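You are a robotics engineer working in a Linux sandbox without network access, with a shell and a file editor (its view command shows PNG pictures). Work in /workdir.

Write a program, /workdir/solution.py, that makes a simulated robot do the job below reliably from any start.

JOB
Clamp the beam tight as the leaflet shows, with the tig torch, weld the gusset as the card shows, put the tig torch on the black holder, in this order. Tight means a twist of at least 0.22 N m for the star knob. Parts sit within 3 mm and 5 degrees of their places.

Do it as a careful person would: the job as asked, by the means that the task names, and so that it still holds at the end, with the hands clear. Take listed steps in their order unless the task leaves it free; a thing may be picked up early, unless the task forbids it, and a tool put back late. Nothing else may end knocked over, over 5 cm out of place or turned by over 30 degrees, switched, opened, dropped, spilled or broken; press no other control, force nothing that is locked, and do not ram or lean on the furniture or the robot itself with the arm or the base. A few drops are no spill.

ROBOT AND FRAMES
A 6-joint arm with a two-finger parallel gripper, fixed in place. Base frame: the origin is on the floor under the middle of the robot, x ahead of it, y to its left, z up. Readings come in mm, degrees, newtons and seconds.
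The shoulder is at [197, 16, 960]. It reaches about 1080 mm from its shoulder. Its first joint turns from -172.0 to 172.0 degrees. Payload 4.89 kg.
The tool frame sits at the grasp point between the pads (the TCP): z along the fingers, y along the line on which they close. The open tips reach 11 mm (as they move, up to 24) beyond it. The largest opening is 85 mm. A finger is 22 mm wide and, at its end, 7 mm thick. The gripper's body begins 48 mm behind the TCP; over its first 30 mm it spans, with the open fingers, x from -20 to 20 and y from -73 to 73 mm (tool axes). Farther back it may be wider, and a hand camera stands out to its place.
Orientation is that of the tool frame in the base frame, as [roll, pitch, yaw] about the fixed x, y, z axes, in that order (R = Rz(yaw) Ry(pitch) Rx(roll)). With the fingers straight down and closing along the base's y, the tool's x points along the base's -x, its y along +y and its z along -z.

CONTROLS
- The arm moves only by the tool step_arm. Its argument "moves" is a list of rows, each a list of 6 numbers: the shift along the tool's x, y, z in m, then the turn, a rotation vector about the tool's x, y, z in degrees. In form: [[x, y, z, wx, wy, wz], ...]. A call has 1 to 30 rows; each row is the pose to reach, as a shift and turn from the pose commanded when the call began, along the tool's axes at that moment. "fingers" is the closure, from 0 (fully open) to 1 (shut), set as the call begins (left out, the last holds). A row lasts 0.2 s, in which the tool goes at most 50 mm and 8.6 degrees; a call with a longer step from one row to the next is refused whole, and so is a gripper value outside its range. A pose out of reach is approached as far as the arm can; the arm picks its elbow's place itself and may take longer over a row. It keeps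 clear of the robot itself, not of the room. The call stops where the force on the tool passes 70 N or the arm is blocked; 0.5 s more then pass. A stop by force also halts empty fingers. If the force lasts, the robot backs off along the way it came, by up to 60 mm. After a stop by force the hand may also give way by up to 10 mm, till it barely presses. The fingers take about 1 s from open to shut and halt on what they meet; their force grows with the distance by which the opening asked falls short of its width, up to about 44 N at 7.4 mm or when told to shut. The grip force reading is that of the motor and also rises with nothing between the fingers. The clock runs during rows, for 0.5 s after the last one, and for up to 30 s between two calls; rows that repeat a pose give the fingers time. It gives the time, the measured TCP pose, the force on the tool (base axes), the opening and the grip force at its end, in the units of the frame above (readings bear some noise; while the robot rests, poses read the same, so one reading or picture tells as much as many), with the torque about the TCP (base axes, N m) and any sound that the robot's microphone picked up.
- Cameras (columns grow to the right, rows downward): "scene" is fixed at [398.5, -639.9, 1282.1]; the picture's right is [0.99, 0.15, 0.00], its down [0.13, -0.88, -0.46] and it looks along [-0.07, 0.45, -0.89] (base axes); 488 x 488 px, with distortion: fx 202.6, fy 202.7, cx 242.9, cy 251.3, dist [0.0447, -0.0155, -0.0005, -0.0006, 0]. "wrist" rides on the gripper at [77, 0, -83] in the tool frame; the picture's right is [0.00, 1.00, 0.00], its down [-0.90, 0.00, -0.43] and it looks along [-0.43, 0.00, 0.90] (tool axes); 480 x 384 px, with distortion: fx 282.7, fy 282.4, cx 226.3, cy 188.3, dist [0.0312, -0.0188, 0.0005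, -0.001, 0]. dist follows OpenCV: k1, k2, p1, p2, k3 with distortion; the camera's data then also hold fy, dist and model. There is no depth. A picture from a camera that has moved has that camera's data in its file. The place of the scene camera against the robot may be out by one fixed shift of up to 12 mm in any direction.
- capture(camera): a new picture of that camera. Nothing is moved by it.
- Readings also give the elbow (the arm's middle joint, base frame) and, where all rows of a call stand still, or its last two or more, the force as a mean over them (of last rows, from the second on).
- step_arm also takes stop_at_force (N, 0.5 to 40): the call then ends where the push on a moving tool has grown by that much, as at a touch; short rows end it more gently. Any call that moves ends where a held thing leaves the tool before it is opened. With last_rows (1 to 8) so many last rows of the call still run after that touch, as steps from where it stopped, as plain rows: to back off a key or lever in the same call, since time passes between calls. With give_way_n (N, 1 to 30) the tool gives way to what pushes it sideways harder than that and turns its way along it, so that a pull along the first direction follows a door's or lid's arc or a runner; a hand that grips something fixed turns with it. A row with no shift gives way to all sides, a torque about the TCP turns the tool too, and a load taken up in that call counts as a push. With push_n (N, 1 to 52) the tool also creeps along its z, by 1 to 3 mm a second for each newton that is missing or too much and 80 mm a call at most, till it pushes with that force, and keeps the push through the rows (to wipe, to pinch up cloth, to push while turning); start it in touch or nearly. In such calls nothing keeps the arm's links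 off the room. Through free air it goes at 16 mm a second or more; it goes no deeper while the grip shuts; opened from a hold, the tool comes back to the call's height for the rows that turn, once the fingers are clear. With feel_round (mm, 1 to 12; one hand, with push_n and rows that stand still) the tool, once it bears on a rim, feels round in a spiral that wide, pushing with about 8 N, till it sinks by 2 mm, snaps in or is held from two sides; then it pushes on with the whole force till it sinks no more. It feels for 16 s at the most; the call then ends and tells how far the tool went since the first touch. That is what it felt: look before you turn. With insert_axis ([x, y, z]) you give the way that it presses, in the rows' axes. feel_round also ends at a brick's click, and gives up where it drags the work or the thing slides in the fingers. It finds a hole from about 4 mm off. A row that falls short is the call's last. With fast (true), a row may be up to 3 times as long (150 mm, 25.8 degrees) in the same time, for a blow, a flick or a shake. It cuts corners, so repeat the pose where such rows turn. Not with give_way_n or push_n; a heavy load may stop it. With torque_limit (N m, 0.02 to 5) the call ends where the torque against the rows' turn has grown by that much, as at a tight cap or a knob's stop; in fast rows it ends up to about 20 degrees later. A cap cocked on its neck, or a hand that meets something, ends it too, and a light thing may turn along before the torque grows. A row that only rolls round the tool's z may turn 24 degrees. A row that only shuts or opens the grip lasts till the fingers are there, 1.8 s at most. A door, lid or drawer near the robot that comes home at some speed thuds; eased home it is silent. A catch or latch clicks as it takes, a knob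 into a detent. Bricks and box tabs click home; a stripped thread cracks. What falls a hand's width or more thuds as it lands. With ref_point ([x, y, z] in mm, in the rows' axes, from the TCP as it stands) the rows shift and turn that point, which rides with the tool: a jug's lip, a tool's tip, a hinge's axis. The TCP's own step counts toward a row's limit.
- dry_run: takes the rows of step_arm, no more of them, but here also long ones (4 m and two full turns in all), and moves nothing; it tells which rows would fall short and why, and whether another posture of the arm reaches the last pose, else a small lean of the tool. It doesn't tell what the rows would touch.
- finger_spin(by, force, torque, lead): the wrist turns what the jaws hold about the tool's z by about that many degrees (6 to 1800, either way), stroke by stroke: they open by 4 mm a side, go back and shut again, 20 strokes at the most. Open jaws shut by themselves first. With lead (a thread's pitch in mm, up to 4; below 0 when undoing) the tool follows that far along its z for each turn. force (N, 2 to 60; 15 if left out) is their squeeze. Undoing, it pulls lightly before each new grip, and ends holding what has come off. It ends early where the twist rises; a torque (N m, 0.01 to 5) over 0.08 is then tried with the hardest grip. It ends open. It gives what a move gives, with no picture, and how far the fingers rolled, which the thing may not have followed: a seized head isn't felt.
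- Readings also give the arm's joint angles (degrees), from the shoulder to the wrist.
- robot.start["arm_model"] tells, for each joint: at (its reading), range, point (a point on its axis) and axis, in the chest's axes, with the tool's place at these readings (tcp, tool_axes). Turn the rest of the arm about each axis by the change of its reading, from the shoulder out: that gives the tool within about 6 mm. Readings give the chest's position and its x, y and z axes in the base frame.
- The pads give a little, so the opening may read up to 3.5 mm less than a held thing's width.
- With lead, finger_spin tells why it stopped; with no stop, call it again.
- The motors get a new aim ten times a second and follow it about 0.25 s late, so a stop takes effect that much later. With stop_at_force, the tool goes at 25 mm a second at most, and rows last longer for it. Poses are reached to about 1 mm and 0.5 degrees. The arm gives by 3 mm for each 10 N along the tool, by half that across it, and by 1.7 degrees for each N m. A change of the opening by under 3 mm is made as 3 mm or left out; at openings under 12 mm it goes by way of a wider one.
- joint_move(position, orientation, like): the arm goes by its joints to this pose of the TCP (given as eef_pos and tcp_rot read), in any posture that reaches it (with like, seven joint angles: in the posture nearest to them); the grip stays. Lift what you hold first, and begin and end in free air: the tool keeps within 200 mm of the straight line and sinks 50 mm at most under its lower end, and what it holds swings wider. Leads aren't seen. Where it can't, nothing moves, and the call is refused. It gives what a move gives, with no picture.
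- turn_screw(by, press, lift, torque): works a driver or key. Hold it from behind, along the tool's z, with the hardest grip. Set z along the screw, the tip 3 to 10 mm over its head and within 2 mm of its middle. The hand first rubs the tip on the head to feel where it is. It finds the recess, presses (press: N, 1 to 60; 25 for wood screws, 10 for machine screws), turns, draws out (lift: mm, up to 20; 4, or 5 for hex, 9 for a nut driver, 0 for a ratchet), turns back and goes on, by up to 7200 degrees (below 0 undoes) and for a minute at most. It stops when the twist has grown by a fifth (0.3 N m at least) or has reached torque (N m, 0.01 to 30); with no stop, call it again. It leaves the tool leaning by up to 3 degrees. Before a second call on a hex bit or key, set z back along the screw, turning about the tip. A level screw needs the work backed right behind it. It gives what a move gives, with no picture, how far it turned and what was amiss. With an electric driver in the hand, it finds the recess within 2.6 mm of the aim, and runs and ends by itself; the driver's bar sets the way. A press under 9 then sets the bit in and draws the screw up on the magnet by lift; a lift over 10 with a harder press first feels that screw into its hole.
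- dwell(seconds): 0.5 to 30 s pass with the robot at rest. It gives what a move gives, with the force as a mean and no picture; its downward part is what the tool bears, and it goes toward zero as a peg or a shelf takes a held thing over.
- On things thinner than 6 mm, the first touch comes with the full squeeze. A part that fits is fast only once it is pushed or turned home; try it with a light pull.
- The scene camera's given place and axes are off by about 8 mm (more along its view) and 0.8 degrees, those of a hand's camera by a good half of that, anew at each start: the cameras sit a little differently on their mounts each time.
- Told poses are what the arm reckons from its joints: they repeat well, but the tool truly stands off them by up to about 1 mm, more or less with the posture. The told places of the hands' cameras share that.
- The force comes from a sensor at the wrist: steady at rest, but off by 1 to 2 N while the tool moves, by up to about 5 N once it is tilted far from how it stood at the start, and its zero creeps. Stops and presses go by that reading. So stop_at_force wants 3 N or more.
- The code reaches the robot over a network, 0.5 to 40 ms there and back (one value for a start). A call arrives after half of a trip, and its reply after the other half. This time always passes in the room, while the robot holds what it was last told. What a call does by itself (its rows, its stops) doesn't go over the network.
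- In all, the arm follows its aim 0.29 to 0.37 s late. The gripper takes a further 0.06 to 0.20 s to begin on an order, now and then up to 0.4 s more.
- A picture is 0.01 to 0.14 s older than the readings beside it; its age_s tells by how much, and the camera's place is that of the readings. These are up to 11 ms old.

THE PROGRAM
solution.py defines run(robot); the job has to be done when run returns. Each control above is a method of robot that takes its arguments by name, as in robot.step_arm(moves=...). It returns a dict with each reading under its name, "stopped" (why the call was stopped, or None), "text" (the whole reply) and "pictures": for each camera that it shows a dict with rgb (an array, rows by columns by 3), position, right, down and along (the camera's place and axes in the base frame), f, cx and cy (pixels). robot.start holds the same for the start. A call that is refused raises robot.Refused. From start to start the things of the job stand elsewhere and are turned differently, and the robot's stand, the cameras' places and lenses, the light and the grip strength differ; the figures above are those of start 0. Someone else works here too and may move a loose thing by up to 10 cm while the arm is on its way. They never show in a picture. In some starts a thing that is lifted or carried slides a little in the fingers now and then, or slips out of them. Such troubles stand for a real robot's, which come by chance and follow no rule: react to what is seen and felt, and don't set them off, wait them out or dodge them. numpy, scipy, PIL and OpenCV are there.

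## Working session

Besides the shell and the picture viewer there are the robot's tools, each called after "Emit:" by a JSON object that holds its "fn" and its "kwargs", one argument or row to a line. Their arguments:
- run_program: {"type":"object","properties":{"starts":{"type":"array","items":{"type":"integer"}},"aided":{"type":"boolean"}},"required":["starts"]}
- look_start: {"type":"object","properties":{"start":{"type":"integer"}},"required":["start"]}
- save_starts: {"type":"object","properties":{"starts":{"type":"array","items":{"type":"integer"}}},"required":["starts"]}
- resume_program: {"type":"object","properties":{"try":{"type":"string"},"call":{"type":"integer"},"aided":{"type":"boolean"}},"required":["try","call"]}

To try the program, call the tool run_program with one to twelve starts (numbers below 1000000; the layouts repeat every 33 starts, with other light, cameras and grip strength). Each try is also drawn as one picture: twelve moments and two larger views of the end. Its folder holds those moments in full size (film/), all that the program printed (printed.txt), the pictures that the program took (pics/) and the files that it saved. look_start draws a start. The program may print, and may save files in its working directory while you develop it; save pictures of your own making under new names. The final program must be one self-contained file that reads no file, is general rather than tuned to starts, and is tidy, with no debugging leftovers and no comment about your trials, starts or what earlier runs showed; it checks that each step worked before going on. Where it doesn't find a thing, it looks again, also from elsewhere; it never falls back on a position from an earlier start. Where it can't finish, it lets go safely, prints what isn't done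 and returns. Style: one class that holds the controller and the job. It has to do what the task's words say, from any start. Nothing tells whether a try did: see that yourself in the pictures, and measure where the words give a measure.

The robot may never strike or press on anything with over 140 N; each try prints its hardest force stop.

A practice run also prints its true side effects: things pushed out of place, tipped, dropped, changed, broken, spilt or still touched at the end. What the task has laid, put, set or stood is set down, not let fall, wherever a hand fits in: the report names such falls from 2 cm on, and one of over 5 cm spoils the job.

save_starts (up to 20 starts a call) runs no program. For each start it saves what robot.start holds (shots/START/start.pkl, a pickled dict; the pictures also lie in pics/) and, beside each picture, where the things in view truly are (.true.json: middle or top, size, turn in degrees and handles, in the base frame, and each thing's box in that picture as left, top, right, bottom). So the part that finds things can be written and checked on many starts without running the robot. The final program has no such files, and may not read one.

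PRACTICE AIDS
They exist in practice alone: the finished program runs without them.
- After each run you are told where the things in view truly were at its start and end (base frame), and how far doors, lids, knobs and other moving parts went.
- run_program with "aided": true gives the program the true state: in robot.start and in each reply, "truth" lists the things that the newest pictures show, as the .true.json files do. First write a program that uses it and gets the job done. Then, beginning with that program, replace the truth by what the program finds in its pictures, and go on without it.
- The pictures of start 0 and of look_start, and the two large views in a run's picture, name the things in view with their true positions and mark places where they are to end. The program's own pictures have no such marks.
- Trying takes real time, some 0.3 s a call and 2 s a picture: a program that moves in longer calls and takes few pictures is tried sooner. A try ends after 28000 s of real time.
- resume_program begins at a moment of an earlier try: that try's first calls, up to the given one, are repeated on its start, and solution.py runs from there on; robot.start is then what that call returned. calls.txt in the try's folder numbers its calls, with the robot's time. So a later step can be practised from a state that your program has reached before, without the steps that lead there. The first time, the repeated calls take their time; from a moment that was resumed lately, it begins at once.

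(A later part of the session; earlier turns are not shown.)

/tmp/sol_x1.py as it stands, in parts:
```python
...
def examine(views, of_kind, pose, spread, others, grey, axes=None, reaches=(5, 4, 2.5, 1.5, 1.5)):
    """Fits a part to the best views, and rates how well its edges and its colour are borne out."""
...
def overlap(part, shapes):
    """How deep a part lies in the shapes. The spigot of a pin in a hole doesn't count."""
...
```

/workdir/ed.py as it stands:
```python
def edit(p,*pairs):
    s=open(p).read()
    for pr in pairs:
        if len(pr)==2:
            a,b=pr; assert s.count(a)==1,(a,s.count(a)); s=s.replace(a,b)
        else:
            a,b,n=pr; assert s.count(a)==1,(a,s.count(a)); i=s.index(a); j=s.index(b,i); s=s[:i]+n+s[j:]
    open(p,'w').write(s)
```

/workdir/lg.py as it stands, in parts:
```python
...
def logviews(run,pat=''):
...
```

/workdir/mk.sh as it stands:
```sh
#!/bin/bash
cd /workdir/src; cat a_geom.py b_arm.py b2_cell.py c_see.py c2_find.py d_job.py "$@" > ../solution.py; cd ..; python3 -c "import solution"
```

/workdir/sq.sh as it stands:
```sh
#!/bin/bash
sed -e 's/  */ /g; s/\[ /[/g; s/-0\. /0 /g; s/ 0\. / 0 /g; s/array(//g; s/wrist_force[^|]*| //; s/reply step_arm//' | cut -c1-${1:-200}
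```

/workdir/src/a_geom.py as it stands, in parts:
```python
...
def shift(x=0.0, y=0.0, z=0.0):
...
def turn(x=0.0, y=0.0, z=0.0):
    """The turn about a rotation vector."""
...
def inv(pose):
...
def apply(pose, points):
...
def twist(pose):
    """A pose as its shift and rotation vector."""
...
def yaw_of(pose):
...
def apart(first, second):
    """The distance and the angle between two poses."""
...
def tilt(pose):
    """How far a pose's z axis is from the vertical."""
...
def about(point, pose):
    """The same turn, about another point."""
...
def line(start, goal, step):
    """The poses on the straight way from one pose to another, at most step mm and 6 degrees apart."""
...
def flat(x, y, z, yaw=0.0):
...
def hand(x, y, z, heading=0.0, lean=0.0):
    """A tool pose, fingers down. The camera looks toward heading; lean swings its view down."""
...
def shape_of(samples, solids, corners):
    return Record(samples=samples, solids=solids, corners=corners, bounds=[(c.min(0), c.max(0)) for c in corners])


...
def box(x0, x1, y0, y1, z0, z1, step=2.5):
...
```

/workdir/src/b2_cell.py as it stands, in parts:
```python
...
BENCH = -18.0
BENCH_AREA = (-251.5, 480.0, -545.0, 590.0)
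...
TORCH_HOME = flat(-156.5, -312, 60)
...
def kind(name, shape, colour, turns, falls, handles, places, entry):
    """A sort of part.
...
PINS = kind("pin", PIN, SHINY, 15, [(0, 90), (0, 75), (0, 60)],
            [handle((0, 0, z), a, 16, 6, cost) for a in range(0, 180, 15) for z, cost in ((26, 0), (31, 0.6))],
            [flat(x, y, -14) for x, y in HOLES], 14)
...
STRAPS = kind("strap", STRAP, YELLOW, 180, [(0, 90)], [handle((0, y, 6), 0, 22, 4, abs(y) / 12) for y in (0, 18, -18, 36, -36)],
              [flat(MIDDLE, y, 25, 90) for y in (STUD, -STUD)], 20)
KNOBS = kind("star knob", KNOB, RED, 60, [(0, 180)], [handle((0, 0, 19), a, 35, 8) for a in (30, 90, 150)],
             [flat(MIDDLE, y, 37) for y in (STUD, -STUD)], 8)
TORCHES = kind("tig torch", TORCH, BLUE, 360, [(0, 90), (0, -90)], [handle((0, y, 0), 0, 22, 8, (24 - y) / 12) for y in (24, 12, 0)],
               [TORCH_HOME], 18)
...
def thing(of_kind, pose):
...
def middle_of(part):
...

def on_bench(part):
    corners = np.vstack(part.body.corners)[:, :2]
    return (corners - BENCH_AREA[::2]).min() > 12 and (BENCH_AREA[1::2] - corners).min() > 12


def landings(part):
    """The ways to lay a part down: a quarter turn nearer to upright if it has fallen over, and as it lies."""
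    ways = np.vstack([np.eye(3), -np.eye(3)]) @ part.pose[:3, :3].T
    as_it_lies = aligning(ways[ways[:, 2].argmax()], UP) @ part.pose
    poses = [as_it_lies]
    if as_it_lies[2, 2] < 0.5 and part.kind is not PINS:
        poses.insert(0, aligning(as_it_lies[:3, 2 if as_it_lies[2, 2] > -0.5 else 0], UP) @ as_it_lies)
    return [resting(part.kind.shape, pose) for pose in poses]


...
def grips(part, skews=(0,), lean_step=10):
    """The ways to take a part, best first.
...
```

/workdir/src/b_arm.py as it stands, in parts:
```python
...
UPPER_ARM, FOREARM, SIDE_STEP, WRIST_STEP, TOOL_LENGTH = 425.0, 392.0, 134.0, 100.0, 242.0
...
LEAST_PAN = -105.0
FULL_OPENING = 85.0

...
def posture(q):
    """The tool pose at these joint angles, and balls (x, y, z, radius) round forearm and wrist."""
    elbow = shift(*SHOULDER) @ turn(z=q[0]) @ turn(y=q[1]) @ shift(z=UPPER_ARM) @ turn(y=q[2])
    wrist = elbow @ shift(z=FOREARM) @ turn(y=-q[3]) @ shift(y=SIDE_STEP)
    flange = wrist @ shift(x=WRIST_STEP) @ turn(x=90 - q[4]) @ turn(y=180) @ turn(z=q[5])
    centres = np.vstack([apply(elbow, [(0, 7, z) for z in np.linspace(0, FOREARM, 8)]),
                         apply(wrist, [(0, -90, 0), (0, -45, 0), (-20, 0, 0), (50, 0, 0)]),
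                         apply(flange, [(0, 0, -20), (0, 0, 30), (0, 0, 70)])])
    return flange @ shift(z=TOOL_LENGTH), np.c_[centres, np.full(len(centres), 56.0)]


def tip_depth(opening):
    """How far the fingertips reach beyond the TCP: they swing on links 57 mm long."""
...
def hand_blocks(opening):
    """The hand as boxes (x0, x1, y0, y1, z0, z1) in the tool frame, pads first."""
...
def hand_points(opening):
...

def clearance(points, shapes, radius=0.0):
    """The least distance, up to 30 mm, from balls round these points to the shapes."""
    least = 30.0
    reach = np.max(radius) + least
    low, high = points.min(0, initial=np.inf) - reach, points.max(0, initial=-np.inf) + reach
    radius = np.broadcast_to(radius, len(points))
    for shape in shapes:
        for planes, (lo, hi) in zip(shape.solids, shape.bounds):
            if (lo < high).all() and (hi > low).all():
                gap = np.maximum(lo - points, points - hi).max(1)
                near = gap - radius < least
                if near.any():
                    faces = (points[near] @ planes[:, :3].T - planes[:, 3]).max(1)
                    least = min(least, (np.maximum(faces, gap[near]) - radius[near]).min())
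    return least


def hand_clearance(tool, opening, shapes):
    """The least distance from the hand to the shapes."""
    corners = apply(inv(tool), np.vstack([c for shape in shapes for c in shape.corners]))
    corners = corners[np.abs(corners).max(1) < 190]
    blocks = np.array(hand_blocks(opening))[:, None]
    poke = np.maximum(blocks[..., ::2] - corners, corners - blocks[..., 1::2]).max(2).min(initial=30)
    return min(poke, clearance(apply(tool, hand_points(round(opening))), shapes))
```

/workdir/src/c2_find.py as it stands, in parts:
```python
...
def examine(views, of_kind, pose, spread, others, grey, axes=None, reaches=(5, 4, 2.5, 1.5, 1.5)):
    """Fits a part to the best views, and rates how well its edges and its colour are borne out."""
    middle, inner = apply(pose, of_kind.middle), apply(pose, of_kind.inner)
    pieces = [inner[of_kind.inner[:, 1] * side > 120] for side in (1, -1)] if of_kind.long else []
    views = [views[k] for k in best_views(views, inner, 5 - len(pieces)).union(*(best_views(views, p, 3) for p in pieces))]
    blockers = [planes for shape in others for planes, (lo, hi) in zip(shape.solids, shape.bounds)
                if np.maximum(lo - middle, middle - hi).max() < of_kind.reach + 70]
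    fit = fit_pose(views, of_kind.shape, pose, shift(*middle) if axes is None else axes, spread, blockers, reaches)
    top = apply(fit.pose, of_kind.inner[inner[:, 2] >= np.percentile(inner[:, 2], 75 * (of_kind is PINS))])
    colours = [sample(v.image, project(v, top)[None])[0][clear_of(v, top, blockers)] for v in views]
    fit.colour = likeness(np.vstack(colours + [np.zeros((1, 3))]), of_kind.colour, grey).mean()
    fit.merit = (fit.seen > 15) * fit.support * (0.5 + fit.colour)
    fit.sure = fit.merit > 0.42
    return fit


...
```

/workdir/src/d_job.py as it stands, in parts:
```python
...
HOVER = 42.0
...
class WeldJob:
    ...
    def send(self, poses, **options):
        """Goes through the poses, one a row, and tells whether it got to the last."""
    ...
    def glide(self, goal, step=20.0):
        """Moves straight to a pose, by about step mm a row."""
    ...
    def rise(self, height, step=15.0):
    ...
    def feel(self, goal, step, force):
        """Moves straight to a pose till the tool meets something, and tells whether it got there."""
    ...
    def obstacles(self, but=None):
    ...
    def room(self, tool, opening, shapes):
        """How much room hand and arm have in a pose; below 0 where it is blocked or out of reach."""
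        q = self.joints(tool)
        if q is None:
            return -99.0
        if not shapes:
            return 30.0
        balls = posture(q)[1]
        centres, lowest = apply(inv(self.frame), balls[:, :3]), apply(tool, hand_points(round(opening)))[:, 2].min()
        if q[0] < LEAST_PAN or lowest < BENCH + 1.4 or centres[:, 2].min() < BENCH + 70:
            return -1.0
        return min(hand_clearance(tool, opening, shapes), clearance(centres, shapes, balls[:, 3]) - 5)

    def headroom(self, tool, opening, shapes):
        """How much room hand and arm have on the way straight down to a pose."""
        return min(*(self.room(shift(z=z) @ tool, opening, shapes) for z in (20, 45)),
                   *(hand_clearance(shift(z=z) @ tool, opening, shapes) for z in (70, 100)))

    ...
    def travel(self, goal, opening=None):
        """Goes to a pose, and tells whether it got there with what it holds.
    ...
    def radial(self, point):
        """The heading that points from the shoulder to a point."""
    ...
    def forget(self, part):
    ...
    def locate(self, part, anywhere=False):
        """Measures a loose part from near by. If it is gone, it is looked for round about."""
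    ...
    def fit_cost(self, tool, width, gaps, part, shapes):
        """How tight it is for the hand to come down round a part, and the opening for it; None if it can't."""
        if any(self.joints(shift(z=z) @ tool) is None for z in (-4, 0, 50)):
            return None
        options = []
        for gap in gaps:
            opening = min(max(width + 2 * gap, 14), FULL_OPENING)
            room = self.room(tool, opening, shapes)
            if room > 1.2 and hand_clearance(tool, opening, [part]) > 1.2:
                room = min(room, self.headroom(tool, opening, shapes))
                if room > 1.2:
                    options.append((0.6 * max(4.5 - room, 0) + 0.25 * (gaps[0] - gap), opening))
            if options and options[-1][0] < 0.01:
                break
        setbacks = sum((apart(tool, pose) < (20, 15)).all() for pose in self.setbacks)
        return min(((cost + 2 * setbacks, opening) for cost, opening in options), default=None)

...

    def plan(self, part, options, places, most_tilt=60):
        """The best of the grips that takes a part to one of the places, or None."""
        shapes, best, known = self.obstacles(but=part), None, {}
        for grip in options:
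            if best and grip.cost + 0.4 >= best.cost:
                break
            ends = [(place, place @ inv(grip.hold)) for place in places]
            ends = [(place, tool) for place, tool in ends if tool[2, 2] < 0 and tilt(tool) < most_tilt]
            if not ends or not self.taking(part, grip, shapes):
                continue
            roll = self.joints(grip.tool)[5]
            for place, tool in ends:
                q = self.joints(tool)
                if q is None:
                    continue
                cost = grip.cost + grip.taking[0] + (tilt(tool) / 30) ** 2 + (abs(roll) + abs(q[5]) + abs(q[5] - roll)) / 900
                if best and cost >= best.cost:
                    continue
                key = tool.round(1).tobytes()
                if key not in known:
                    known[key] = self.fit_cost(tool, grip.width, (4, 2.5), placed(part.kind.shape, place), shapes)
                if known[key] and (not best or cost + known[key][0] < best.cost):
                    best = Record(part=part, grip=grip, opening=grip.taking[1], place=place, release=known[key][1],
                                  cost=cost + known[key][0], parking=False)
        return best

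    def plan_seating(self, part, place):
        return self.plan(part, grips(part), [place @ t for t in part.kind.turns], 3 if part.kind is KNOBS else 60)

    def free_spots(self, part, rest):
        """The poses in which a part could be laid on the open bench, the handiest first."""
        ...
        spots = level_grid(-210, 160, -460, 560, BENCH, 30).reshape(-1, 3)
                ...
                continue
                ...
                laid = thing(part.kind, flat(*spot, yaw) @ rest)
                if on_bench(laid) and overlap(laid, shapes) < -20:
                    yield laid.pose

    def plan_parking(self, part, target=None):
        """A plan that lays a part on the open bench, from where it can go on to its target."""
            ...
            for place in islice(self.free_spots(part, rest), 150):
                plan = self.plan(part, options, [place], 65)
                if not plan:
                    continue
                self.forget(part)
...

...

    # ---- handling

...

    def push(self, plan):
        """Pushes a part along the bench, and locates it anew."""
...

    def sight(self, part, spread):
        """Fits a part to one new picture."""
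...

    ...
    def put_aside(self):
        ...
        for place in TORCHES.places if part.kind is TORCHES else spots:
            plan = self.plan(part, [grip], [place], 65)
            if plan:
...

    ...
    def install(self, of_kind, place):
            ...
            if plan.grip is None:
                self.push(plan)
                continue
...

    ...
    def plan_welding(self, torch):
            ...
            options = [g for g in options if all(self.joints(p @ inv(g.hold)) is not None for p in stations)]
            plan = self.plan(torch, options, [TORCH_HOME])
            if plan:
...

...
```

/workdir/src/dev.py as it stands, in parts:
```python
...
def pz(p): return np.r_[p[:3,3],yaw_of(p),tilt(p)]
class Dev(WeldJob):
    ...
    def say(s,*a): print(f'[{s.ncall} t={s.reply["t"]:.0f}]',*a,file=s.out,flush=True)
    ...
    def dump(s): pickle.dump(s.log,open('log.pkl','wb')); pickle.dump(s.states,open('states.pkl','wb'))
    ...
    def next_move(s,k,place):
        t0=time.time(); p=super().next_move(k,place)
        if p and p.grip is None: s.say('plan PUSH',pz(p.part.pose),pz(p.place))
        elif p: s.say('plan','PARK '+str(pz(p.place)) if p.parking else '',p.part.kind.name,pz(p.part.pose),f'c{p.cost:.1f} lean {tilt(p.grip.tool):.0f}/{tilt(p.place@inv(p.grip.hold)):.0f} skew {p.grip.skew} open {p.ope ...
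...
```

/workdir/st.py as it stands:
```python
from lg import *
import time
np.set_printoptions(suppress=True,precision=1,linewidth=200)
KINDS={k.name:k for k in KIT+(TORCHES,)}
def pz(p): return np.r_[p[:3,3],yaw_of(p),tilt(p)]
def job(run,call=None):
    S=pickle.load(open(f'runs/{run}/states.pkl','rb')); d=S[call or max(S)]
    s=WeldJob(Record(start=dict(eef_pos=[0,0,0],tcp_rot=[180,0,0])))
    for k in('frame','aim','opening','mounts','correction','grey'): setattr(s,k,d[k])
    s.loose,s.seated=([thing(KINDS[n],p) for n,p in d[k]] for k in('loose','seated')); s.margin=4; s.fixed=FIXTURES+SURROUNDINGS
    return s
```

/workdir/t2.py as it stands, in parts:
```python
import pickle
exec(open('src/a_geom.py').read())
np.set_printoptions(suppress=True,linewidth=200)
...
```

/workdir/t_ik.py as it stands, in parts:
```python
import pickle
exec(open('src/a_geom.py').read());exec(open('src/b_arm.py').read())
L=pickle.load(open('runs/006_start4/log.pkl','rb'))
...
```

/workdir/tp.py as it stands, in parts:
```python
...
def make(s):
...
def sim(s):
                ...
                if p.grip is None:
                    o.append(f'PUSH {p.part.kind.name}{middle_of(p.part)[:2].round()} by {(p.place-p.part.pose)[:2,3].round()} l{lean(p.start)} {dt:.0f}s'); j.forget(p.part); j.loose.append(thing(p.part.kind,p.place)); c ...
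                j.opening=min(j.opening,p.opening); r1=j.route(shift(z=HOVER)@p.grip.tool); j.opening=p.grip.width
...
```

```bash
cd /workdir && cat runs/023_start22/dev.txt | ./sq.sh 420; cat runs/023_start22/calls.txt | tail -14
```

```text
[0 t=576] [-102.6 -266.1 -18. 176.6 0 ]
[0 t=576] room 13.029932404410175 17.062729445569175
[2 t=584] True
[3 t=584] truth [([8.8, -105.7, 30.9]), 90.0), ([-102.2, -266.7, -12.1]), -3.0)]
[5 t=588] felt at [0.3 0 2.8] F [0.5 0.3 0.8] T [-8. 3. 1.]
[6 t=588]  eef_pos: [708.7, -380.2, 775.8] | tcp_rot: [-179.9, 0.0, 0.1] | width: 0.0
[6 t=590] True [-92.5 -280.9 17.7] [-1.5, 3.5, 6.5]
[7 t=590] truth [([8.8, -105.7, 30.9]), 90.0), ([-93.2, -279.7, -12.1]), -3.0)]
[8 t=590]  eef_pos: [718.8, -394.4, 775.8] | tcp_rot: [-179.9, 0.0, 0.1] | width: 0.0
[8 t=592] True [-82.4 -295.1 17.7] [-3.3, 5.0, 12.9]
[9 t=592] truth [([8.8, -105.7, 30.9]), 90.0), ([-82.2, -293.7, -12.1]), -3.0)]
[10 t=592]  eef_pos: [719.9, -410.6, 775.9] | tcp_rot: [179.9, -0.1, 0.1] | width: 0.0
[10 t=594] True [-81.3 -311.3 17.8] [-1.1, 4.5, 18.8]
[11 t=594] truth [([8.8, -105.7, 30.9]), 90.0), ([-81.2, -310.7, -12.1]), -3.0)]
[13 t=595] truth [([8.8, -105.7, 30.9]), 90.0), ([-81.2, -310.7, -12.1]), -3.0)]
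336 576.4 s capture
337 578.0 s step_arm
338 584.4 s step_arm
339 584.5 s capture
340 585.7 s step_arm
341 587.8 s step_arm
342 589.9 s step_arm
343 589.9 s capture
344 592.1 s step_arm
345 592.1 s capture
346 593.9 s step_arm
347 593.9 s capture
348 595.3 s step_arm
349 595.3 s capture
```

```bash
cd /workdir && export OMP_NUM_THREADS=1 && python3 - <<'E'
from ed import edit
edit('src/d_job.py',
('    def plan(self, part, options, places, most_tilt=60):','        for grip in options:','''    def plan(self, part, options, places, shapes, most_tilt=60):
        """The best of the grips that takes a part to one of the places, or None."""
        best, known = None, {}
'''),
('    def plan_seating(self, part, place):','    def free_spots','''    def plan_seating(self, part, place, shapes, most_grips=None):
        return self.plan(part, islice(grips(part), most_grips), [place @ t for t in part.kind.turns], shapes,
                         3 if part.kind is KNOBS else 60)

'''),
('''                plan = self.plan(part, options, [place], 65)
                if not plan:
''','    # ---- handling','''                plan = self.plan(part, options, [place], shapes, 65)
                halfway = rest[2, 2] < 0.9 and part.kind is not PINS
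                if plan and (target is None or halfway or self.plan_seating(thing(part.kind, place), target, shapes)):
                    plan.parking = True
                    return plan
        return None

    def plan_drag(self, part, target):
        """A plan that slides a part under the shut fingertips to where it is easy to take, or None."""
        if part.kind in (PINS, TORCHES) or tilt(part.pose) > 10:
            return None
        shapes, best = self.obstacles(but=part), None
        top = np.r_[middle_of(part)[:2], np.vstack(part.body.corners)[:, 2].max()]
        tools = [hand(*top, yaw_of(part.pose) + heading, lean) @ shift(11 * np.sign(lean), 0, -tip_depth(0))
                 for lean in (0, 10, -10, 20, -20, 30, -30, 40, -40) for heading in range(0, 360, 30)]
        rooms = [min(self.room(t, 0, shapes), self.headroom(t, 0, shapes)) for t in tools]
        tools = sorted(((tilt(t) / 30) ** 2 + 0.6 * max(8 - room, 0), k, t) for k, (t, room) in enumerate(zip(tools, rooms)) if room > 3)
        ways = [flat(0, 0, 0, yaw_of(part.pose) + a)[:3, 1] for a in range(0, 360, 180 if part.kind.long else 30)]
        for distance in range(20, 201, 20):
            moves = [(way, thing(part.kind, shift(*way * distance) @ part.pose)) for way in ways]
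            moves = [(way, moved) for way, moved in moves if on_bench(moved) and overlap(moved, shapes) < -2]
            ways, effort = [way for way, _ in moves], 2.5 + distance / 100
            if not tools or best and best.cost < effort + tools[0][0] + 0.5:
                break
            for way, moved in moves:
                onward = self.plan_seating(moved, target, shapes, 30)
                for tightness, _, tool in tools[:12] if onward else ():
                    cost, end = effort + tightness + onward.cost, shift(*way * distance) @ tool
                    if (not best or cost < best.cost) and self.headroom(end, 0, shapes) > 3 and all(
                            self.room(p, 0, shapes) > 3 for p in line(tool, end, 10)):
                        best = Record(part=part, grip=None, start=tool, end=end, place=moved.pose, cost=cost)
        return best

    def next_move(self, of_kind, place):
        """A plan that seats a part of this kind or, where that is tight or can't be done, one that eases it."""
        parts = sorted((t for t in self.loose if t.kind is of_kind),
                       key=lambda t: (tilt(t.pose) > 10, not t.measured, apart(t.pose, place)[0]))
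        plans = []
        for plan in filter(None, (self.plan_seating(part, place, self.obstacles(but=part)) for part in parts)):
            plans.append(plan)
            if plan.cost < 1.5 or plan.part.measured:
                break
        if not plans:
            plans += islice(filter(None, (self.plan_parking(part, place) for part in parts)), 1)
        if not plans or min(p.cost for p in plans) > 4.5 and not of_kind.long:
            plans += islice(filter(None, (self.plan_drag(part, place) for part in parts)), 1)
        if not plans:
            neighbours = [t for part in parts for t in self.loose
                          if t.kind not in (of_kind, TORCHES) and overlap(part, [t.body]) > -25]
            plans += islice(filter(None, map(self.plan_parking, neighbours)), 1)
        return min(plans, key=lambda p: p.cost, default=None)

'''),
('    def push(self, plan):','    def sight(','''    def drag(self, plan):
        """Presses on a part with the shut fingertips, slides it along the bench and locates it anew."""
        part = plan.part
        if self.travel(shift(z=HOVER) @ plan.start, 0):
            self.glide(shift(z=10) @ plan.start)
            self.feel(shift(z=-4) @ plan.start, 2, 4)
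            if abs((self.tool() - plan.start)[2, 3]) < 2.5:
                self.send(line(self.aim, shift(*(plan.end - plan.start)[:3, 3]) @ self.aim, 4), push_n=9, stop_at_force=20)
                self.forget(part)
                part = thing(part.kind, shift(*(self.tool() - plan.start)[:2, 3]) @ part.pose)
                self.loose.append(part)
            self.rise(HOVER)
        self.locate(part)

'''),
('                self.push(plan)','                self.drag(plan)'),
('plan = self.plan(part, [grip], [place], 65)','plan = self.plan(part, [grip], [place], self.obstacles(), 65)'),
('plan = self.plan(torch, options, [TORCH_HOME])','plan = self.plan(torch, options, [TORCH_HOME], self.obstacles(but=torch))'),
)
edit('src/dev.py',("s.say('plan PUSH',pz(p.part.pose),pz(p.place))","s.say('plan PUSH',pz(p.part.pose),pz(p.place),pz(p.start),f'c{p.cost:.1f} {time.time()-t0:.0f}s')"))
edit('tp.py',("l{lean(p.start)} {dt:.0f}s","l{lean(p.start)} c{p.cost:.1f} {dt:.0f}s"))
E
grep -n "part.kind in\|kind not in" src/d_job.py; ./mk.sh dev.py; (python3 tp.py 22 0 8 12 23 14 > v/tp0.txt 2>&1 &) ; timeout 570 python3 tp.py 18 27 30 31 2 4 > v/tp1.txt 2>&1; cat v/tp0.txt v/tp1.txt | ./sq.sh 600
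```

```text
393:        if part.kind in (PINS, TORCHES) or tilt(part.pose) > 10:
432:                          if t.kind not in (of_kind, TORCHES) and overlap(part, [t.body]) > -25]
18 74s flat bar[-94. -34.] c7.5 l0/0 sk0 gap3.0 13s | strap[-78. -277.] c2.2 l30/30 sk0 gap7.0 4s | PUSH strap[193. -346.] by [-39. 10.] l20 c3.6 47s
27 16s strap[-227. -297.] c12.3 l50/50 sk0 gap2.5 5s | PARK star knob[68. -391.] c0.7 l13/13 sk0 gap7.0 0s
30 18s PARK pin[102. 438.] c0.3 l0/0 sk0 gap7.0 1s | pin[30. 529.] c7.6 l30/60 sk0 gap7.0 1s | PUSH strap[78. -366.] by [-82. 57.] l30 c5.0 6s | PARK star knob[89. -265.] c1.6 l15/15 sk0 gap7.0 1s
31 20s PARK pin[-171. 139.] c0.1 l0/2 sk0 gap7.0 4s | pin[-210. 260.] c7.1 l40/50 sk0 gap7.0 2s | flat bar[-102. -128.] c2.4 l20/20 sk0 gap3.0 1s | PUSH strap[106. -261.] by [-80. 8.] l30 c5.8 4s | strap[26. -253.] c1.5 l20/20 sk0 gap7.0 0s | PARK star knob[-21. -271.] c0.1 l5/5 sk0 gap7.0 1s
2 35s PARK pin[-98. 76.] c0.4 l7/7 sk0 gap7.0 9s | pin[-210. -100.] c6.9 l60/30 sk0 gap7.0 7s | square tube[-173. 108.] c2.0 l10/10 sk0 gap4.5 1s | PUSH strap[-79. -309.] by [16. -13.] l0 c2.9 8s | PARK star knob[44. -343.] c3.5 l25/25 sk0 gap7.0 1s
4 39s PARK pin[115. 193.] c0.0 l0/0 sk0 gap7.0 2s | pin[-60. 260.] c7.0 l40/50 sk0 gap7.0 2s | strap[44. -404.] c2.1 l30/30 sk0 gap7.0 4s | PUSH strap[-101. -214.] by [-19. 35.] l0 c3.2 13s | PARK star knob[133. -315.] c4.8 l38/38 sk0 gap7.0 5s
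```

```bash
cd /workdir && export OMP_NUM_THREADS=1 && cat v/tp0.txt | ./sq.sh 600; cat > w10.py <<'E'
from tp import *
np.set_printoptions(suppress=True,precision=1,linewidth=200)
j=make(27); k=[t for t in j.loose if t.kind is STRAPS and t.pose[0,3]<-200][0]; print(k.pose[:3,3],yaw_of(k.pose),np.vstack(k.body.corners).min(0),np.vstack(k.body.corners).max(0),j.radial(k.pose[:3,3]))
j.loose=[t for t in j.loose if t.kind in (STRAPS,KNOBS,TORCHES)]; print([(t.kind.name,t.pose[:2,3]) for t in j.loose])
sh=j.obstacles(but=k); top=apply(k.pose,(0,0,12))
for lean in (0,10,-10,20,-20): print(lean,[round(min(j.room(t,0,sh),j.headroom(t,0,sh))) for t in [hand(*top,yaw_of(k.pose)+h,lean)@shift(11*np.sign(lean),0,-tip_depth(0)) for h in range(0,360,30)]])
for a in range(0,360,30):
    way=flat(0,0,0,yaw_of(k.pose)+a)[:3,1]; o=[]
    for d in range(20,201,20):
        m=thing(STRAPS,shift(*way*d)@k.pose); 
        if not on_bench(m) or overlap(m,sh)>-2: o.append('edge' if not on_bench(m) else 'hit'); break
        p=j.plan_seating(m,STRAPS.places[0],sh,30); o.append(round(p.cost,1) if p else '-')
    print(way[:2],*o)
E
python3 w10.py
```

```text
[-227.3 -297.5  -18. ] 169.00000000000003 [-247.3 -346.7  -18. ] [-207.3 -248.3   -6. ] -37.17304708955815
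[('tig torch', array([-156.5, -312. ])), ('strap', array([ -47. , -424.1])), ('strap', array([-227.3, -297.5])), ('star knob', array([  68.3, -390.8])), ('star knob', array([ -69.6, -261.4]))]
0 [20, 13, 3, -1, -2, -2, 20, 13, 3, -1, -2, -99]
10 [19, 14, 4, -1, -2, -2, 16, 12, 2, -1, -1, -99]
-10 [14, 12, -10, -1, -1, 1, 19, 14, 4, -1, -2, -99]
20 [21, 20, 12, 2, -5, -4, 5, 7, -5, -4, -1, -99]
-20 [5, 2, -13, -4, -1, 7, 21, 20, 12, 2, -5, -99]
[-0.2 -1. ] edge
[ 0.3 -0.9] edge
[ 0.8 -0.7] - hit
[ 1.  -0.2] - hit
[0.9 0.3] - hit
[0.7 0.8] - hit
[0.2 1. ] edge
[-0.3  0.9] edge
[-0.8  0.7] edge
[-1.   0.2] edge
[-0.9 -0.3] edge
[-0.7 -0.8] edge
```

```bash
cd /workdir && export OMP_NUM_THREADS=1 && python3 - <<'E'
from ed import edit
edit('src/b2_cell.py',('def on_bench(part):','def landings','''def edge_room(part):
    """How far a part keeps from the edges of the bench."""
    corners = np.vstack(part.body.corners)[:, :2]
    return min((corners - BENCH_AREA[::2]).min(), (BENCH_AREA[1::2] - corners).min())


'''))
edit('src/d_job.py',('if on_bench(laid) and','if edge_room(laid) > 12 and'),
('''        ways = [flat(0, 0, 0, yaw_of(part.pose) + a)[:3, 1] for a in range(0, 360, 180 if part.kind.long else 30)]
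''','''        ways = [turn(z=a)[:3, 1] for a in (yaw_of(part.pose), yaw_of(part.pose) + 180, *range(0, 360 * (not part.kind.long), 30))]
        brink = min(12, edge_room(part) - 0.5)
'''),('if on_bench(moved) and overlap','if edge_room(moved) > brink and overlap'))
E
./mk.sh dev.py; python3 tp.py 27 | ./sq.sh 600; cat v/tp0.txt | ./sq.sh 600; pgrep -af tp.py
```

```text
27 35s PUSH strap[-227. -297.] by [0. 120.] l0 c4.1 19s | PARK star knob[68. -391.] c0.7 l13/13 sk0 gap7.0 1s
22 229s PARK strap[98. -317.] c2.7 l18/18 sk15 gap10.3 99s | PUSH strap[-103. -267.] by [54. -107.] l0 c4.0 115s
0 22s flat bar[-101. -80.] c5.4 l10/10 sk0 gap7.0 8s | strap[-231. -320.] c8.2 l40/40 sk0 gap7.0 4s
8 27s PUSH strap[-84. -256.] by [19. -4.] l0 c3.0 16s
```

```bash
cd /workdir && export OMP_NUM_THREADS=1 && cat > w11.py <<'E'
from st import *
import cProfile,pstats
j=job('022_start22',246)
print(len(hand_points(36)),sum(len(s.solids) for s in j.obstacles()))
pr=cProfile.Profile(); pr.enable(); t0=time.time()
p=j.next_move(STRAPS,STRAPS.places[1]); pr.disable(); print(time.time()-t0,p.cost,p.grip is None)
pstats.Stats(pr).sort_stats('cumtime').print_stats(16)
E
python3 w11.py | cut -c1-150 | grep -v "^$"; cat v/tp0.txt | tail -3 | ./sq.sh 600
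```

```text
1330 91
131.9583420753479 2.724636478858621 False
         26311744 function calls in 131.958 seconds
   Ordered by: cumulative time
   List reduced from 184 to 16 due to restriction <16>
   ncalls  tottime  percall  cumtime  percall filename:lineno(function)
        1    0.000    0.000  131.958  131.958 d_job:418(next_move)
     5872    0.232    0.000  127.132    0.022 d_job:324(taking)
     5871    0.281    0.000  126.973    0.022 d_job:307(fit_cost)
        3    0.000    0.000  124.192   41.397 d_job:428(<genexpr>)
        2    0.001    0.001  124.192   62.096 d_job:378(plan_parking)
       22    0.042    0.002  123.858    5.630 d_job:381(<genexpr>)
    14565    0.491    0.000  120.914    0.008 d_job:89(room)
    13887   18.430    0.001   93.636    0.007 b_arm:97(hand_clearance)
    27497   22.741    0.001   64.399    0.002 b_arm:80(clearance)
  4616729   49.319    0.000   49.319    0.000 {method 'reduce' of 'numpy.ufunc' objects}
   534738    0.518    0.000   41.445    0.000 {method 'max' of 'numpy.ndarray' objects}
    30165    0.244    0.000   10.454    0.000 d_job:43(joints)
    30165    3.124    0.000   10.210    0.000 b_arm:13(joints_for)
  3439963    2.116    0.000    8.993    0.000 {method 'all' of 'numpy.ndarray' objects}
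        4    0.012    0.003    8.043    2.011 d_job:334(plan)
12 23s strap[24. -399.] c0.1 l0/0 sk0 gap7.0 6s | strap[-84. -276.] c4.5 l20/20 sk0 gap2.5 6s
23 31s strap[99. -310.] c0.3 l10/10 sk0 gap7.0 6s | PUSH strap[-71. -219.] by [3. -20.] l10 c3.2 15s
14 24s PUSH rib[169. 140.] by [-18. -8.] l0 c3.2 9s
```

```bash
cd /workdir && export OMP_NUM_THREADS=1 && grep -n "bounds" src/[abcd]*.py | grep -v "job[01]" ; python3 - <<'E'
from ed import edit
edit('src/a_geom.py',('''    return Record(samples=samples, solids=solids, corners=corners, bounds=[(c.min(0), c.max(0)) for c in corners])''',
'''    bounds = np.reshape([(c.min(0), c.max(0)) for c in corners], (-1, 2, 3))
    return Record(samples=samples, solids=solids, corners=corners, bounds=bounds)'''))
edit('src/b_arm.py',('def clearance(points, shapes, radius=0.0):','''    return min(poke, clearance''','''def solids_near(shapes, low, high):
    """The planes, corners and bounds of those solids of the shapes that reach into a box."""
    return [(shape.solids[k], shape.corners[k], shape.bounds[k]) for shape in shapes
            for k in np.flatnonzero(((shape.bounds[:, 0] < high) & (shape.bounds[:, 1] > low)).all(1))]


def clearance(points, shapes, radius=0.0):
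    """The least distance, up to 30 mm, from balls round these points to the shapes."""
    least, columns = 30.0, points.T.copy()
    low, high = columns.min(1, initial=np.inf), columns.max(1, initial=-np.inf)
    for planes, _, (lo, hi) in solids_near(shapes, low - radius - least, high + radius + least):
        gap = np.maximum(lo[:, None] - columns, columns - hi[:, None]).max(0)
        near = gap < least + radius
        if near.any():
            least = min(least, np.maximum((planes[:, :3] @ columns[:, near] - planes[:, 3:]).max(0), gap[near]).min() - radius)
    return least


def hand_clearance(tool, opening, shapes):
    """The least distance from the hand to the shapes."""
    points = apply(tool, hand_points(round(opening)))
    corners = [c for _, c, _ in solids_near(shapes, points.min(0) - 30, points.max(0) + 30)]
    corners = apply(inv(tool), np.vstack(corners + [np.zeros((0, 3))])).T.copy()
    blocks = np.array(hand_blocks(opening))[..., None]
    poke = np.maximum(blocks[:, ::2] - corners, corners - blocks[:, 1::2]).max(1).min(initial=30)
    return min(poke, clearance(points, shapes))
#END'''),
('''    return flange @ shift(z=TOOL_LENGTH), np.c_[centres, np.full(len(centres), 56.0)]''','''    return flange @ shift(z=TOOL_LENGTH), centres'''),
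('and balls (x, y, z, radius) round forearm and wrist.','and the middles of balls that wrap forearm and wrist.'),
('FULL_OPENING = 85.0','ARM_RADIUS, FULL_OPENING = 61.0, 85.0'))
s=open('src/b_arm.py').read(); s=s[:s.index('#END')]; open('src/b_arm.py','w').write(s)
edit('src/d_job.py',('''        balls = posture(q)[1]
''','    def headroom','''        balls, lowest = apply(inv(self.frame), posture(q)[1]), apply(tool, hand_points(round(opening)))[:, 2].min()
        if q[0] < LEAST_PAN or lowest < BENCH + 1.4 or balls[:, 2].min() < BENCH + 70:
            return -1.0
        return min(hand_clearance(tool, opening, shapes), clearance(balls, shapes, ARM_RADIUS))

'''),
('''            room = self.room(tool, opening, shapes)
            if room > 1.2 and''','''            room = self.room(tool, opening, shapes)
            if room < -gaps[0]:
                break
            if room > 1.2 and'''))
edit('src/c2_find.py',('''    blockers = [planes for shape in others for planes, (lo, hi) in zip(shape.solids, shape.bounds)
                if np.maximum(lo - middle, middle - hi).max() < of_kind.reach + 70]
''','''    blockers = [planes for planes, _, _ in solids_near(others, middle - of_kind.reach - 70, middle + of_kind.reach + 70)]
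'''))
E
./mk.sh dev.py; python3 w11.py | cut -c1-150 | grep -v "^$"
```

```text
src/a_geom.py:111:    return Record(samples=samples, solids=solids, corners=corners, bounds=[(c.min(0), c.max(0)) for c in corners])
src/b_arm.py:87:        for planes, (lo, hi) in zip(shape.solids, shape.bounds):
src/c2_find.py:113:    blockers = [planes for shape in others for planes, (lo, hi) in zip(shape.solids, shape.bounds)
1330 91
32.002575159072876 2.724636478858621 False
         14600722 function calls in 32.003 seconds
   Ordered by: cumulative time
   List reduced from 189 to 16 due to restriction <16>
   ncalls  tottime  percall  cumtime  percall filename:lineno(function)
        1    0.000    0.000   32.002   32.002 d_job:419(next_move)
        3    0.000    0.000   30.396   10.132 d_job:429(<genexpr>)
        2    0.001    0.001   30.396   15.198 d_job:379(plan_parking)
       22    0.034    0.002   30.231    1.374 d_job:382(<genexpr>)
     5872    0.168    0.000   28.489    0.005 d_job:325(taking)
     5871    0.138    0.000   28.312    0.005 d_job:306(fit_cost)
     6981    0.153    0.000   23.696    0.003 d_job:89(room)
     6303    2.870    0.000   15.681    0.002 b_arm:98(hand_clearance)
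    12329    4.262    0.000   10.880    0.001 b_arm:86(clearance)
    18632    3.715    0.000    7.463    0.000 b_arm:80(solids_near)
    22581    0.099    0.000    5.545    0.000 d_job:43(joints)
    22581    1.524    0.000    5.446    0.000 b_arm:13(joints_for)
     6185    0.020    0.000    3.969    0.001 {built-in method builtins.any}
    21450    0.079    0.000    3.951    0.000 d_job:308(<genexpr>)
     5912    0.039    0.000    3.337    0.001 b2_cell:162(<genexpr>)
```

```bash
cd /workdir && export OMP_NUM_THREADS=1 && grep -h "CHANGED" runs/02*/dev.txt runs/019*/dev.txt | ./sq.sh 200; cat > h1.py <<'E'
from st import *
import glob
pairs=[]
for r in sorted(glob.glob('runs/022_*')):
    r=r[5:]; S=pickle.load(open(f'runs/{r}/states.pkl','rb')); grey=S[max(S)]['grey']
    V=logviews(r,'grasped|held'); g=None
    for v in V:
        if v.tag.startswith('grasped'): g=v
        elif g is not None and v.hold is not None: pairs.append((r,grey,g,v))
pickle.dump([(r,grey,vars(g),vars(v)) for r,grey,g,v in pairs],open('v/pairs.pkl','wb')); print(len(pairs))
E
python3 h1.py; cat > h2.py <<'E'
from st import *
import sys
P=pickle.load(open('v/pairs.pkl','rb'))
def see(v,k,hold,spread,grey,reaches):
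    f=examine([v],k,v.tool@hold,spread,(),grey,v.tool@shift(z=12),reaches); f.hold=inv(v.tool)@f.pose; return f
for r,grey,g,v in P:
    g,v=Record(**g),Record(**v); k=KINDS[g.tag[8:]]
    ref=see(g,k,g.hold,[1]*6,grey,(4,2.5,1.5))
    spread=[0.05 if k.long else 1,0.3,0.2 if k.reach>80 else 1.5,0.3,3,0.3]
    wide=see(v,k,ref.hold,spread,grey,(12,9,6,4,2.5,1.5)); near=see(v,k,ref.hold,spread,grey,(2.5,1.5,1.5))
    C=np.vstack(k.shape.corners); mv=lambda f:np.linalg.norm(apply(f.hold,C)-apply(ref.hold,C),axis=1).max()
    tw=lambda f:twist(f.hold@inv(ref.hold))[[0,2,4]]
    if mv(wide)>1.5 or near.support<0.8*ref.support: print(r[4:],v.call,k.name,f'ref {ref.support:.2f} near {near.support:.2f} {mv(near):.1f}',tw(near),f'wide {wide.support:.2f} {mv(wide):.1f}',tw(wide))
E
python3 h2.py | ./sq.sh
```

```text
[280 t=498] held [1.4 0.2 0.3 0 -7.7 -0.1] sup 0.54 w 22.0 true [0.6 0.2 0.3] tilt 1/1 CHANGED
[160 t=281] held [-1.8 0 1. 0 6.8 0 ] sup 0.35 w 15.7 true [0.4 -0.4 -0.5] tilt 90/90 CHANGED
[414 t=1111] held [-0.9 0 0 0.1 -1.3 0 ] sup 0.39 w 22.0 true [-0.4 -0.8 -1.4] tilt 0/0 CHANGED
[221 t=398] held [4.5 -0.3 2.5 0 -7.4 -0.1] sup 0.62 w 15.6 true [0.3 0.4 1.3] tilt 8/0 CHANGED
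[261 t=472] held [1.1 -0.2 0.1 -0.1 -5. 0.1] sup 0.61 w 7.9 true [-0.7 0.5 0.6] tilt 0/0 CHANGED
[393 t=974] held [0.1 0.3 -3.9 0 -0.4 -0.1] sup 0.41 w 22.0 true [-2.9 -0.1 -0.3] tilt 0/0 CHANGED
[173 t=332] held [0 0 -1.2 0 4.8 0 ] sup 0.44 w 15.6 true [-1.2 0.2 -0.2] tilt 0/0 CHANGED
99
start18 179 square tube ref 0.74 near 0.62 1.2 [-0.1 0 0.4] wide 0.61 5.3 [0.4 0 -1.9]
start18 199 flat bar ref 0.52 near 0.94 5.0 [-0.4 0 1.7] wide 0.84 11.5 [0.8 0 -4. ]
start2 204 square tube ref 0.70 near 0.77 0.0 [0. 0 -0.] wide 0.55 9.5 [0.7 0 -3.3]
start2 224 flat bar ref 0.63 near 0.78 6.1 [0.5 0 -2.2] wide 0.94 8.4 [-0.6 0 3. ]
start22 192 flat bar ref 0.48 near 0.70 9.1 [0.7 0 -3.2] wide 0.88 4.5 [-0.3 0 1.6]
start22 280 strap ref 0.91 near 0.93 0.2 [0.1 0 -0.1] wide 0.54 7.0 [1.4 0.3 -7.7]
start24 160 pin ref 0.68 near 0.51 0.1 [0 0 0.3] wide 0.35 3.2 [-1.8 1. 6.8]
start24 212 square tube ref 0.73 near 0.65 2.0 [-0.1 0 0.7] wide 0.61 6.1 [0.4 0.1 -2.1]
start24 232 flat bar ref 0.52 near 0.81 9.4 [0.7 0 -3.3] wide 0.76 8.5 [0.6 0 -3. ]
start24 300 rib ref 0.58 near 0.68 0.8 [-0.5 0.5 -0.1] wide 0.80 1.7 [-1.7 0.2 2.3]
start24 365 star knob ref 0.52 near 0.61 1.6 [-0.7 1. -0.6] wide 0.55 1.6 [-1.3 0.6 2. ]
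start24 414 tig torch ref 0.46 near 0.40 0.4 [0.2 0 -0.1] wide 0.39 3.1 [-0.9 0 -1.3]
start24 433 tig torch ref 0.46 near 0.46 0.3 [0. 0 0.1] wide 0.41 2.7 [-0.8 0 -1.1]
start31 221 pin ref 0.36 near 0.40 0.3 [-0.1 -0.2 -0.1] wide 0.62 5.3 [4.5 2.5 -7.4]
start31 241 square tube ref 0.74 near 0.62 4.4 [0.3 0 -1.5] wide 0.55 11.4 [0.8 0.1 -4. ]
start31 261 flat bar ref 0.66 near 0.68 2.1 [0.2 0 -0.7] wide 0.61 14.4 [1.1 0.1 -5. ]
start31 306 gusset ref 0.69 near 0.51 0.5 [0.3 0 -0.5] wide 0.52 0.5 [0.3 0 -0.5]
start31 375 star knob ref 0.55 near 0.58 1.8 [-0.5 1.4 1.4] wide 0.58 2.0 [-0.6 1.5 1.5]
start4 165 pin ref 0.67 near 0.56 0.1 [0.1 -0.1 0 ] wide 0.29 1.8 [-0.6 -0.4 2.6]
start4 236 flat bar ref 0.59 near 0.80 7.0 [0.5 0 -2.5] wide 0.78 6.8 [0.5 0 -2.4]
```

```bash
cd /workdir && export OMP_NUM_THREADS=1 && cat > h3.py <<'E'
from st import *
import sys,collections
P=pickle.load(open('v/pairs.pkl','rb'))[int(sys.argv[1])::2]
def see(v,k,hold,spread,grey,reaches):
    f=examine([v],k,v.tool@hold,spread,(),grey,v.tool@shift(z=12),reaches); f.hold=inv(v.tool)@f.pose; return f
SL={'none':(0,0,0),'z3':(0,3,0),'z6':(0,6,0),'x3':(3,0,0),'p5':(0,0,5),'p-10':(0,0,-10),'p15':(0,2,15)}
out=[]
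for r,grey,g,v in P:
    g,v=Record(**g),Record(**v); k=KINDS[g.tag[8:]]
    ref=see(g,k,g.hold,[1]*6,grey,(4,2.5,1.5))
    spread=[0.05 if k.long else 1,0.3,0.2 if k.reach>80 else 1.5,0.3,3,0.3]
    C=np.vstack(k.shape.corners); mv=lambda a,b:np.linalg.norm(apply(a,C)-apply(b,C),axis=1).max()
    for n,(x,z,p) in SL.items():
        seen=inv(shift(x,0,z)@about((0,0,12),turn(y=p)))@ref.hold
        F=[see(v,k,seen,spread,grey,rr) for rr in ((2.5,1.5,1.5),(6,4,2.5,1.5),(12,9,6,4,2.5,1.5))]
        out.append((r,v.call,k.name,n,ref.support,mv(seen,ref.hold),[(f.support,mv(f.hold,seen),mv(f.hold,ref.hold)) for f in F]))
pickle.dump(out,open(f'v/sl{sys.argv[1]}.pkl','wb'))
E
python3 h3.py 0 & python3 h3.py 1; wait; cat > h4.py <<'E'
import pickle,numpy as np,collections
O=pickle.load(open('v/sl0.pkl','rb'))+pickle.load(open('v/sl1.pkl','rb'))
for hand in ((0,.06,.1),):
  T=collections.defaultdict(list)
  for r,c,k,n,ref,m0,F in O:
    f=F[int(np.argmax([f[0]-h for f,h in zip(F,hand)]))]
    long=k in('square tube','flat bar')
    T[k,n].append(f[2] if f[0]>0.3 and f[1]>(14 if long else 2) else m0)
  for k in dict.fromkeys(a for a,_ in T): print(k.ljust(12),*[f'{n}: {np.median(T[k,n]):.1f}/{np.percentile(T[k,n],85):.1f}/{max(T[k,n]):.1f}'.ljust(20) for kk,n in T if kk==k])
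E
python3 h4.py
```

```text
pin          none: 0.0/0.0/5.3    z3: 1.7/2.1/3.0      z6: 3.6/7.6/8.5      x3: 2.3/3.0/3.7      p5: 0.7/1.3/6.0      p-10: 5.7/8.4/10.1   p15: 2.2/3.8/10.2   
square tube  none: 0.0/0.0/0.0    z3: 3.0/7.3/20.3     z6: 6.0/22.6/23.4    x3: 3.0/3.0/3.0      p5: 14.1/14.1/14.1   p-10: 2.6/8.2/10.0   p15: 19.0/21.8/26.5 
rib          none: 0.0/0.0/0.0    z3: 1.1/1.6/2.6      z6: 2.3/3.1/6.0      x3: 1.8/2.3/3.6      p5: 0.7/1.2/3.2      p-10: 1.1/1.5/2.4    p15: 1.7/10.1/11.9  
gusset       none: 0.0/0.0/0.0    z3: 0.4/1.2/3.0      z6: 6.0/8.3/9.3      x3: 0.3/0.4/0.5      p5: 3.0/3.7/4.0      p-10: 3.1/8.8/8.9    p15: 11.3/15.4/15.8 
flat bar     none: 0.0/0.0/0.0    z3: 3.0/3.0/3.0      z6: 6.0/6.0/6.0      x3: 3.0/3.0/3.0      p5: 14.1/14.3/14.4   p-10: 10.8/15.6/28.6 p15: 24.8/31.5/43.4 
strap        none: 0.0/0.0/0.0    z3: 0.5/1.6/3.1      z6: 1.1/4.3/7.7      x3: 1.1/3.0/4.1      p5: 0.5/1.3/4.6      p-10: 2.8/9.0/9.1    p15: 7.7/15.6/17.0  
star knob    none: 0.0/0.0/0.0    z3: 1.1/1.2/2.6      z6: 1.9/3.5/6.0      x3: 2.6/3.4/4.0      p5: 1.6/2.2/2.4      p-10: 1.9/2.5/4.7    p15: 1.5/2.5/7.8    
tig torch    none: 0.0/0.0/0.0    z3: 3.0/3.0/3.0      z6: 6.0/6.0/6.0      x3: 3.0/3.0/3.0      p5: 8.7/8.7/8.7      p-10: 17.4/17.4/17.4 p15: 27.6/27.6/27.7 
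```

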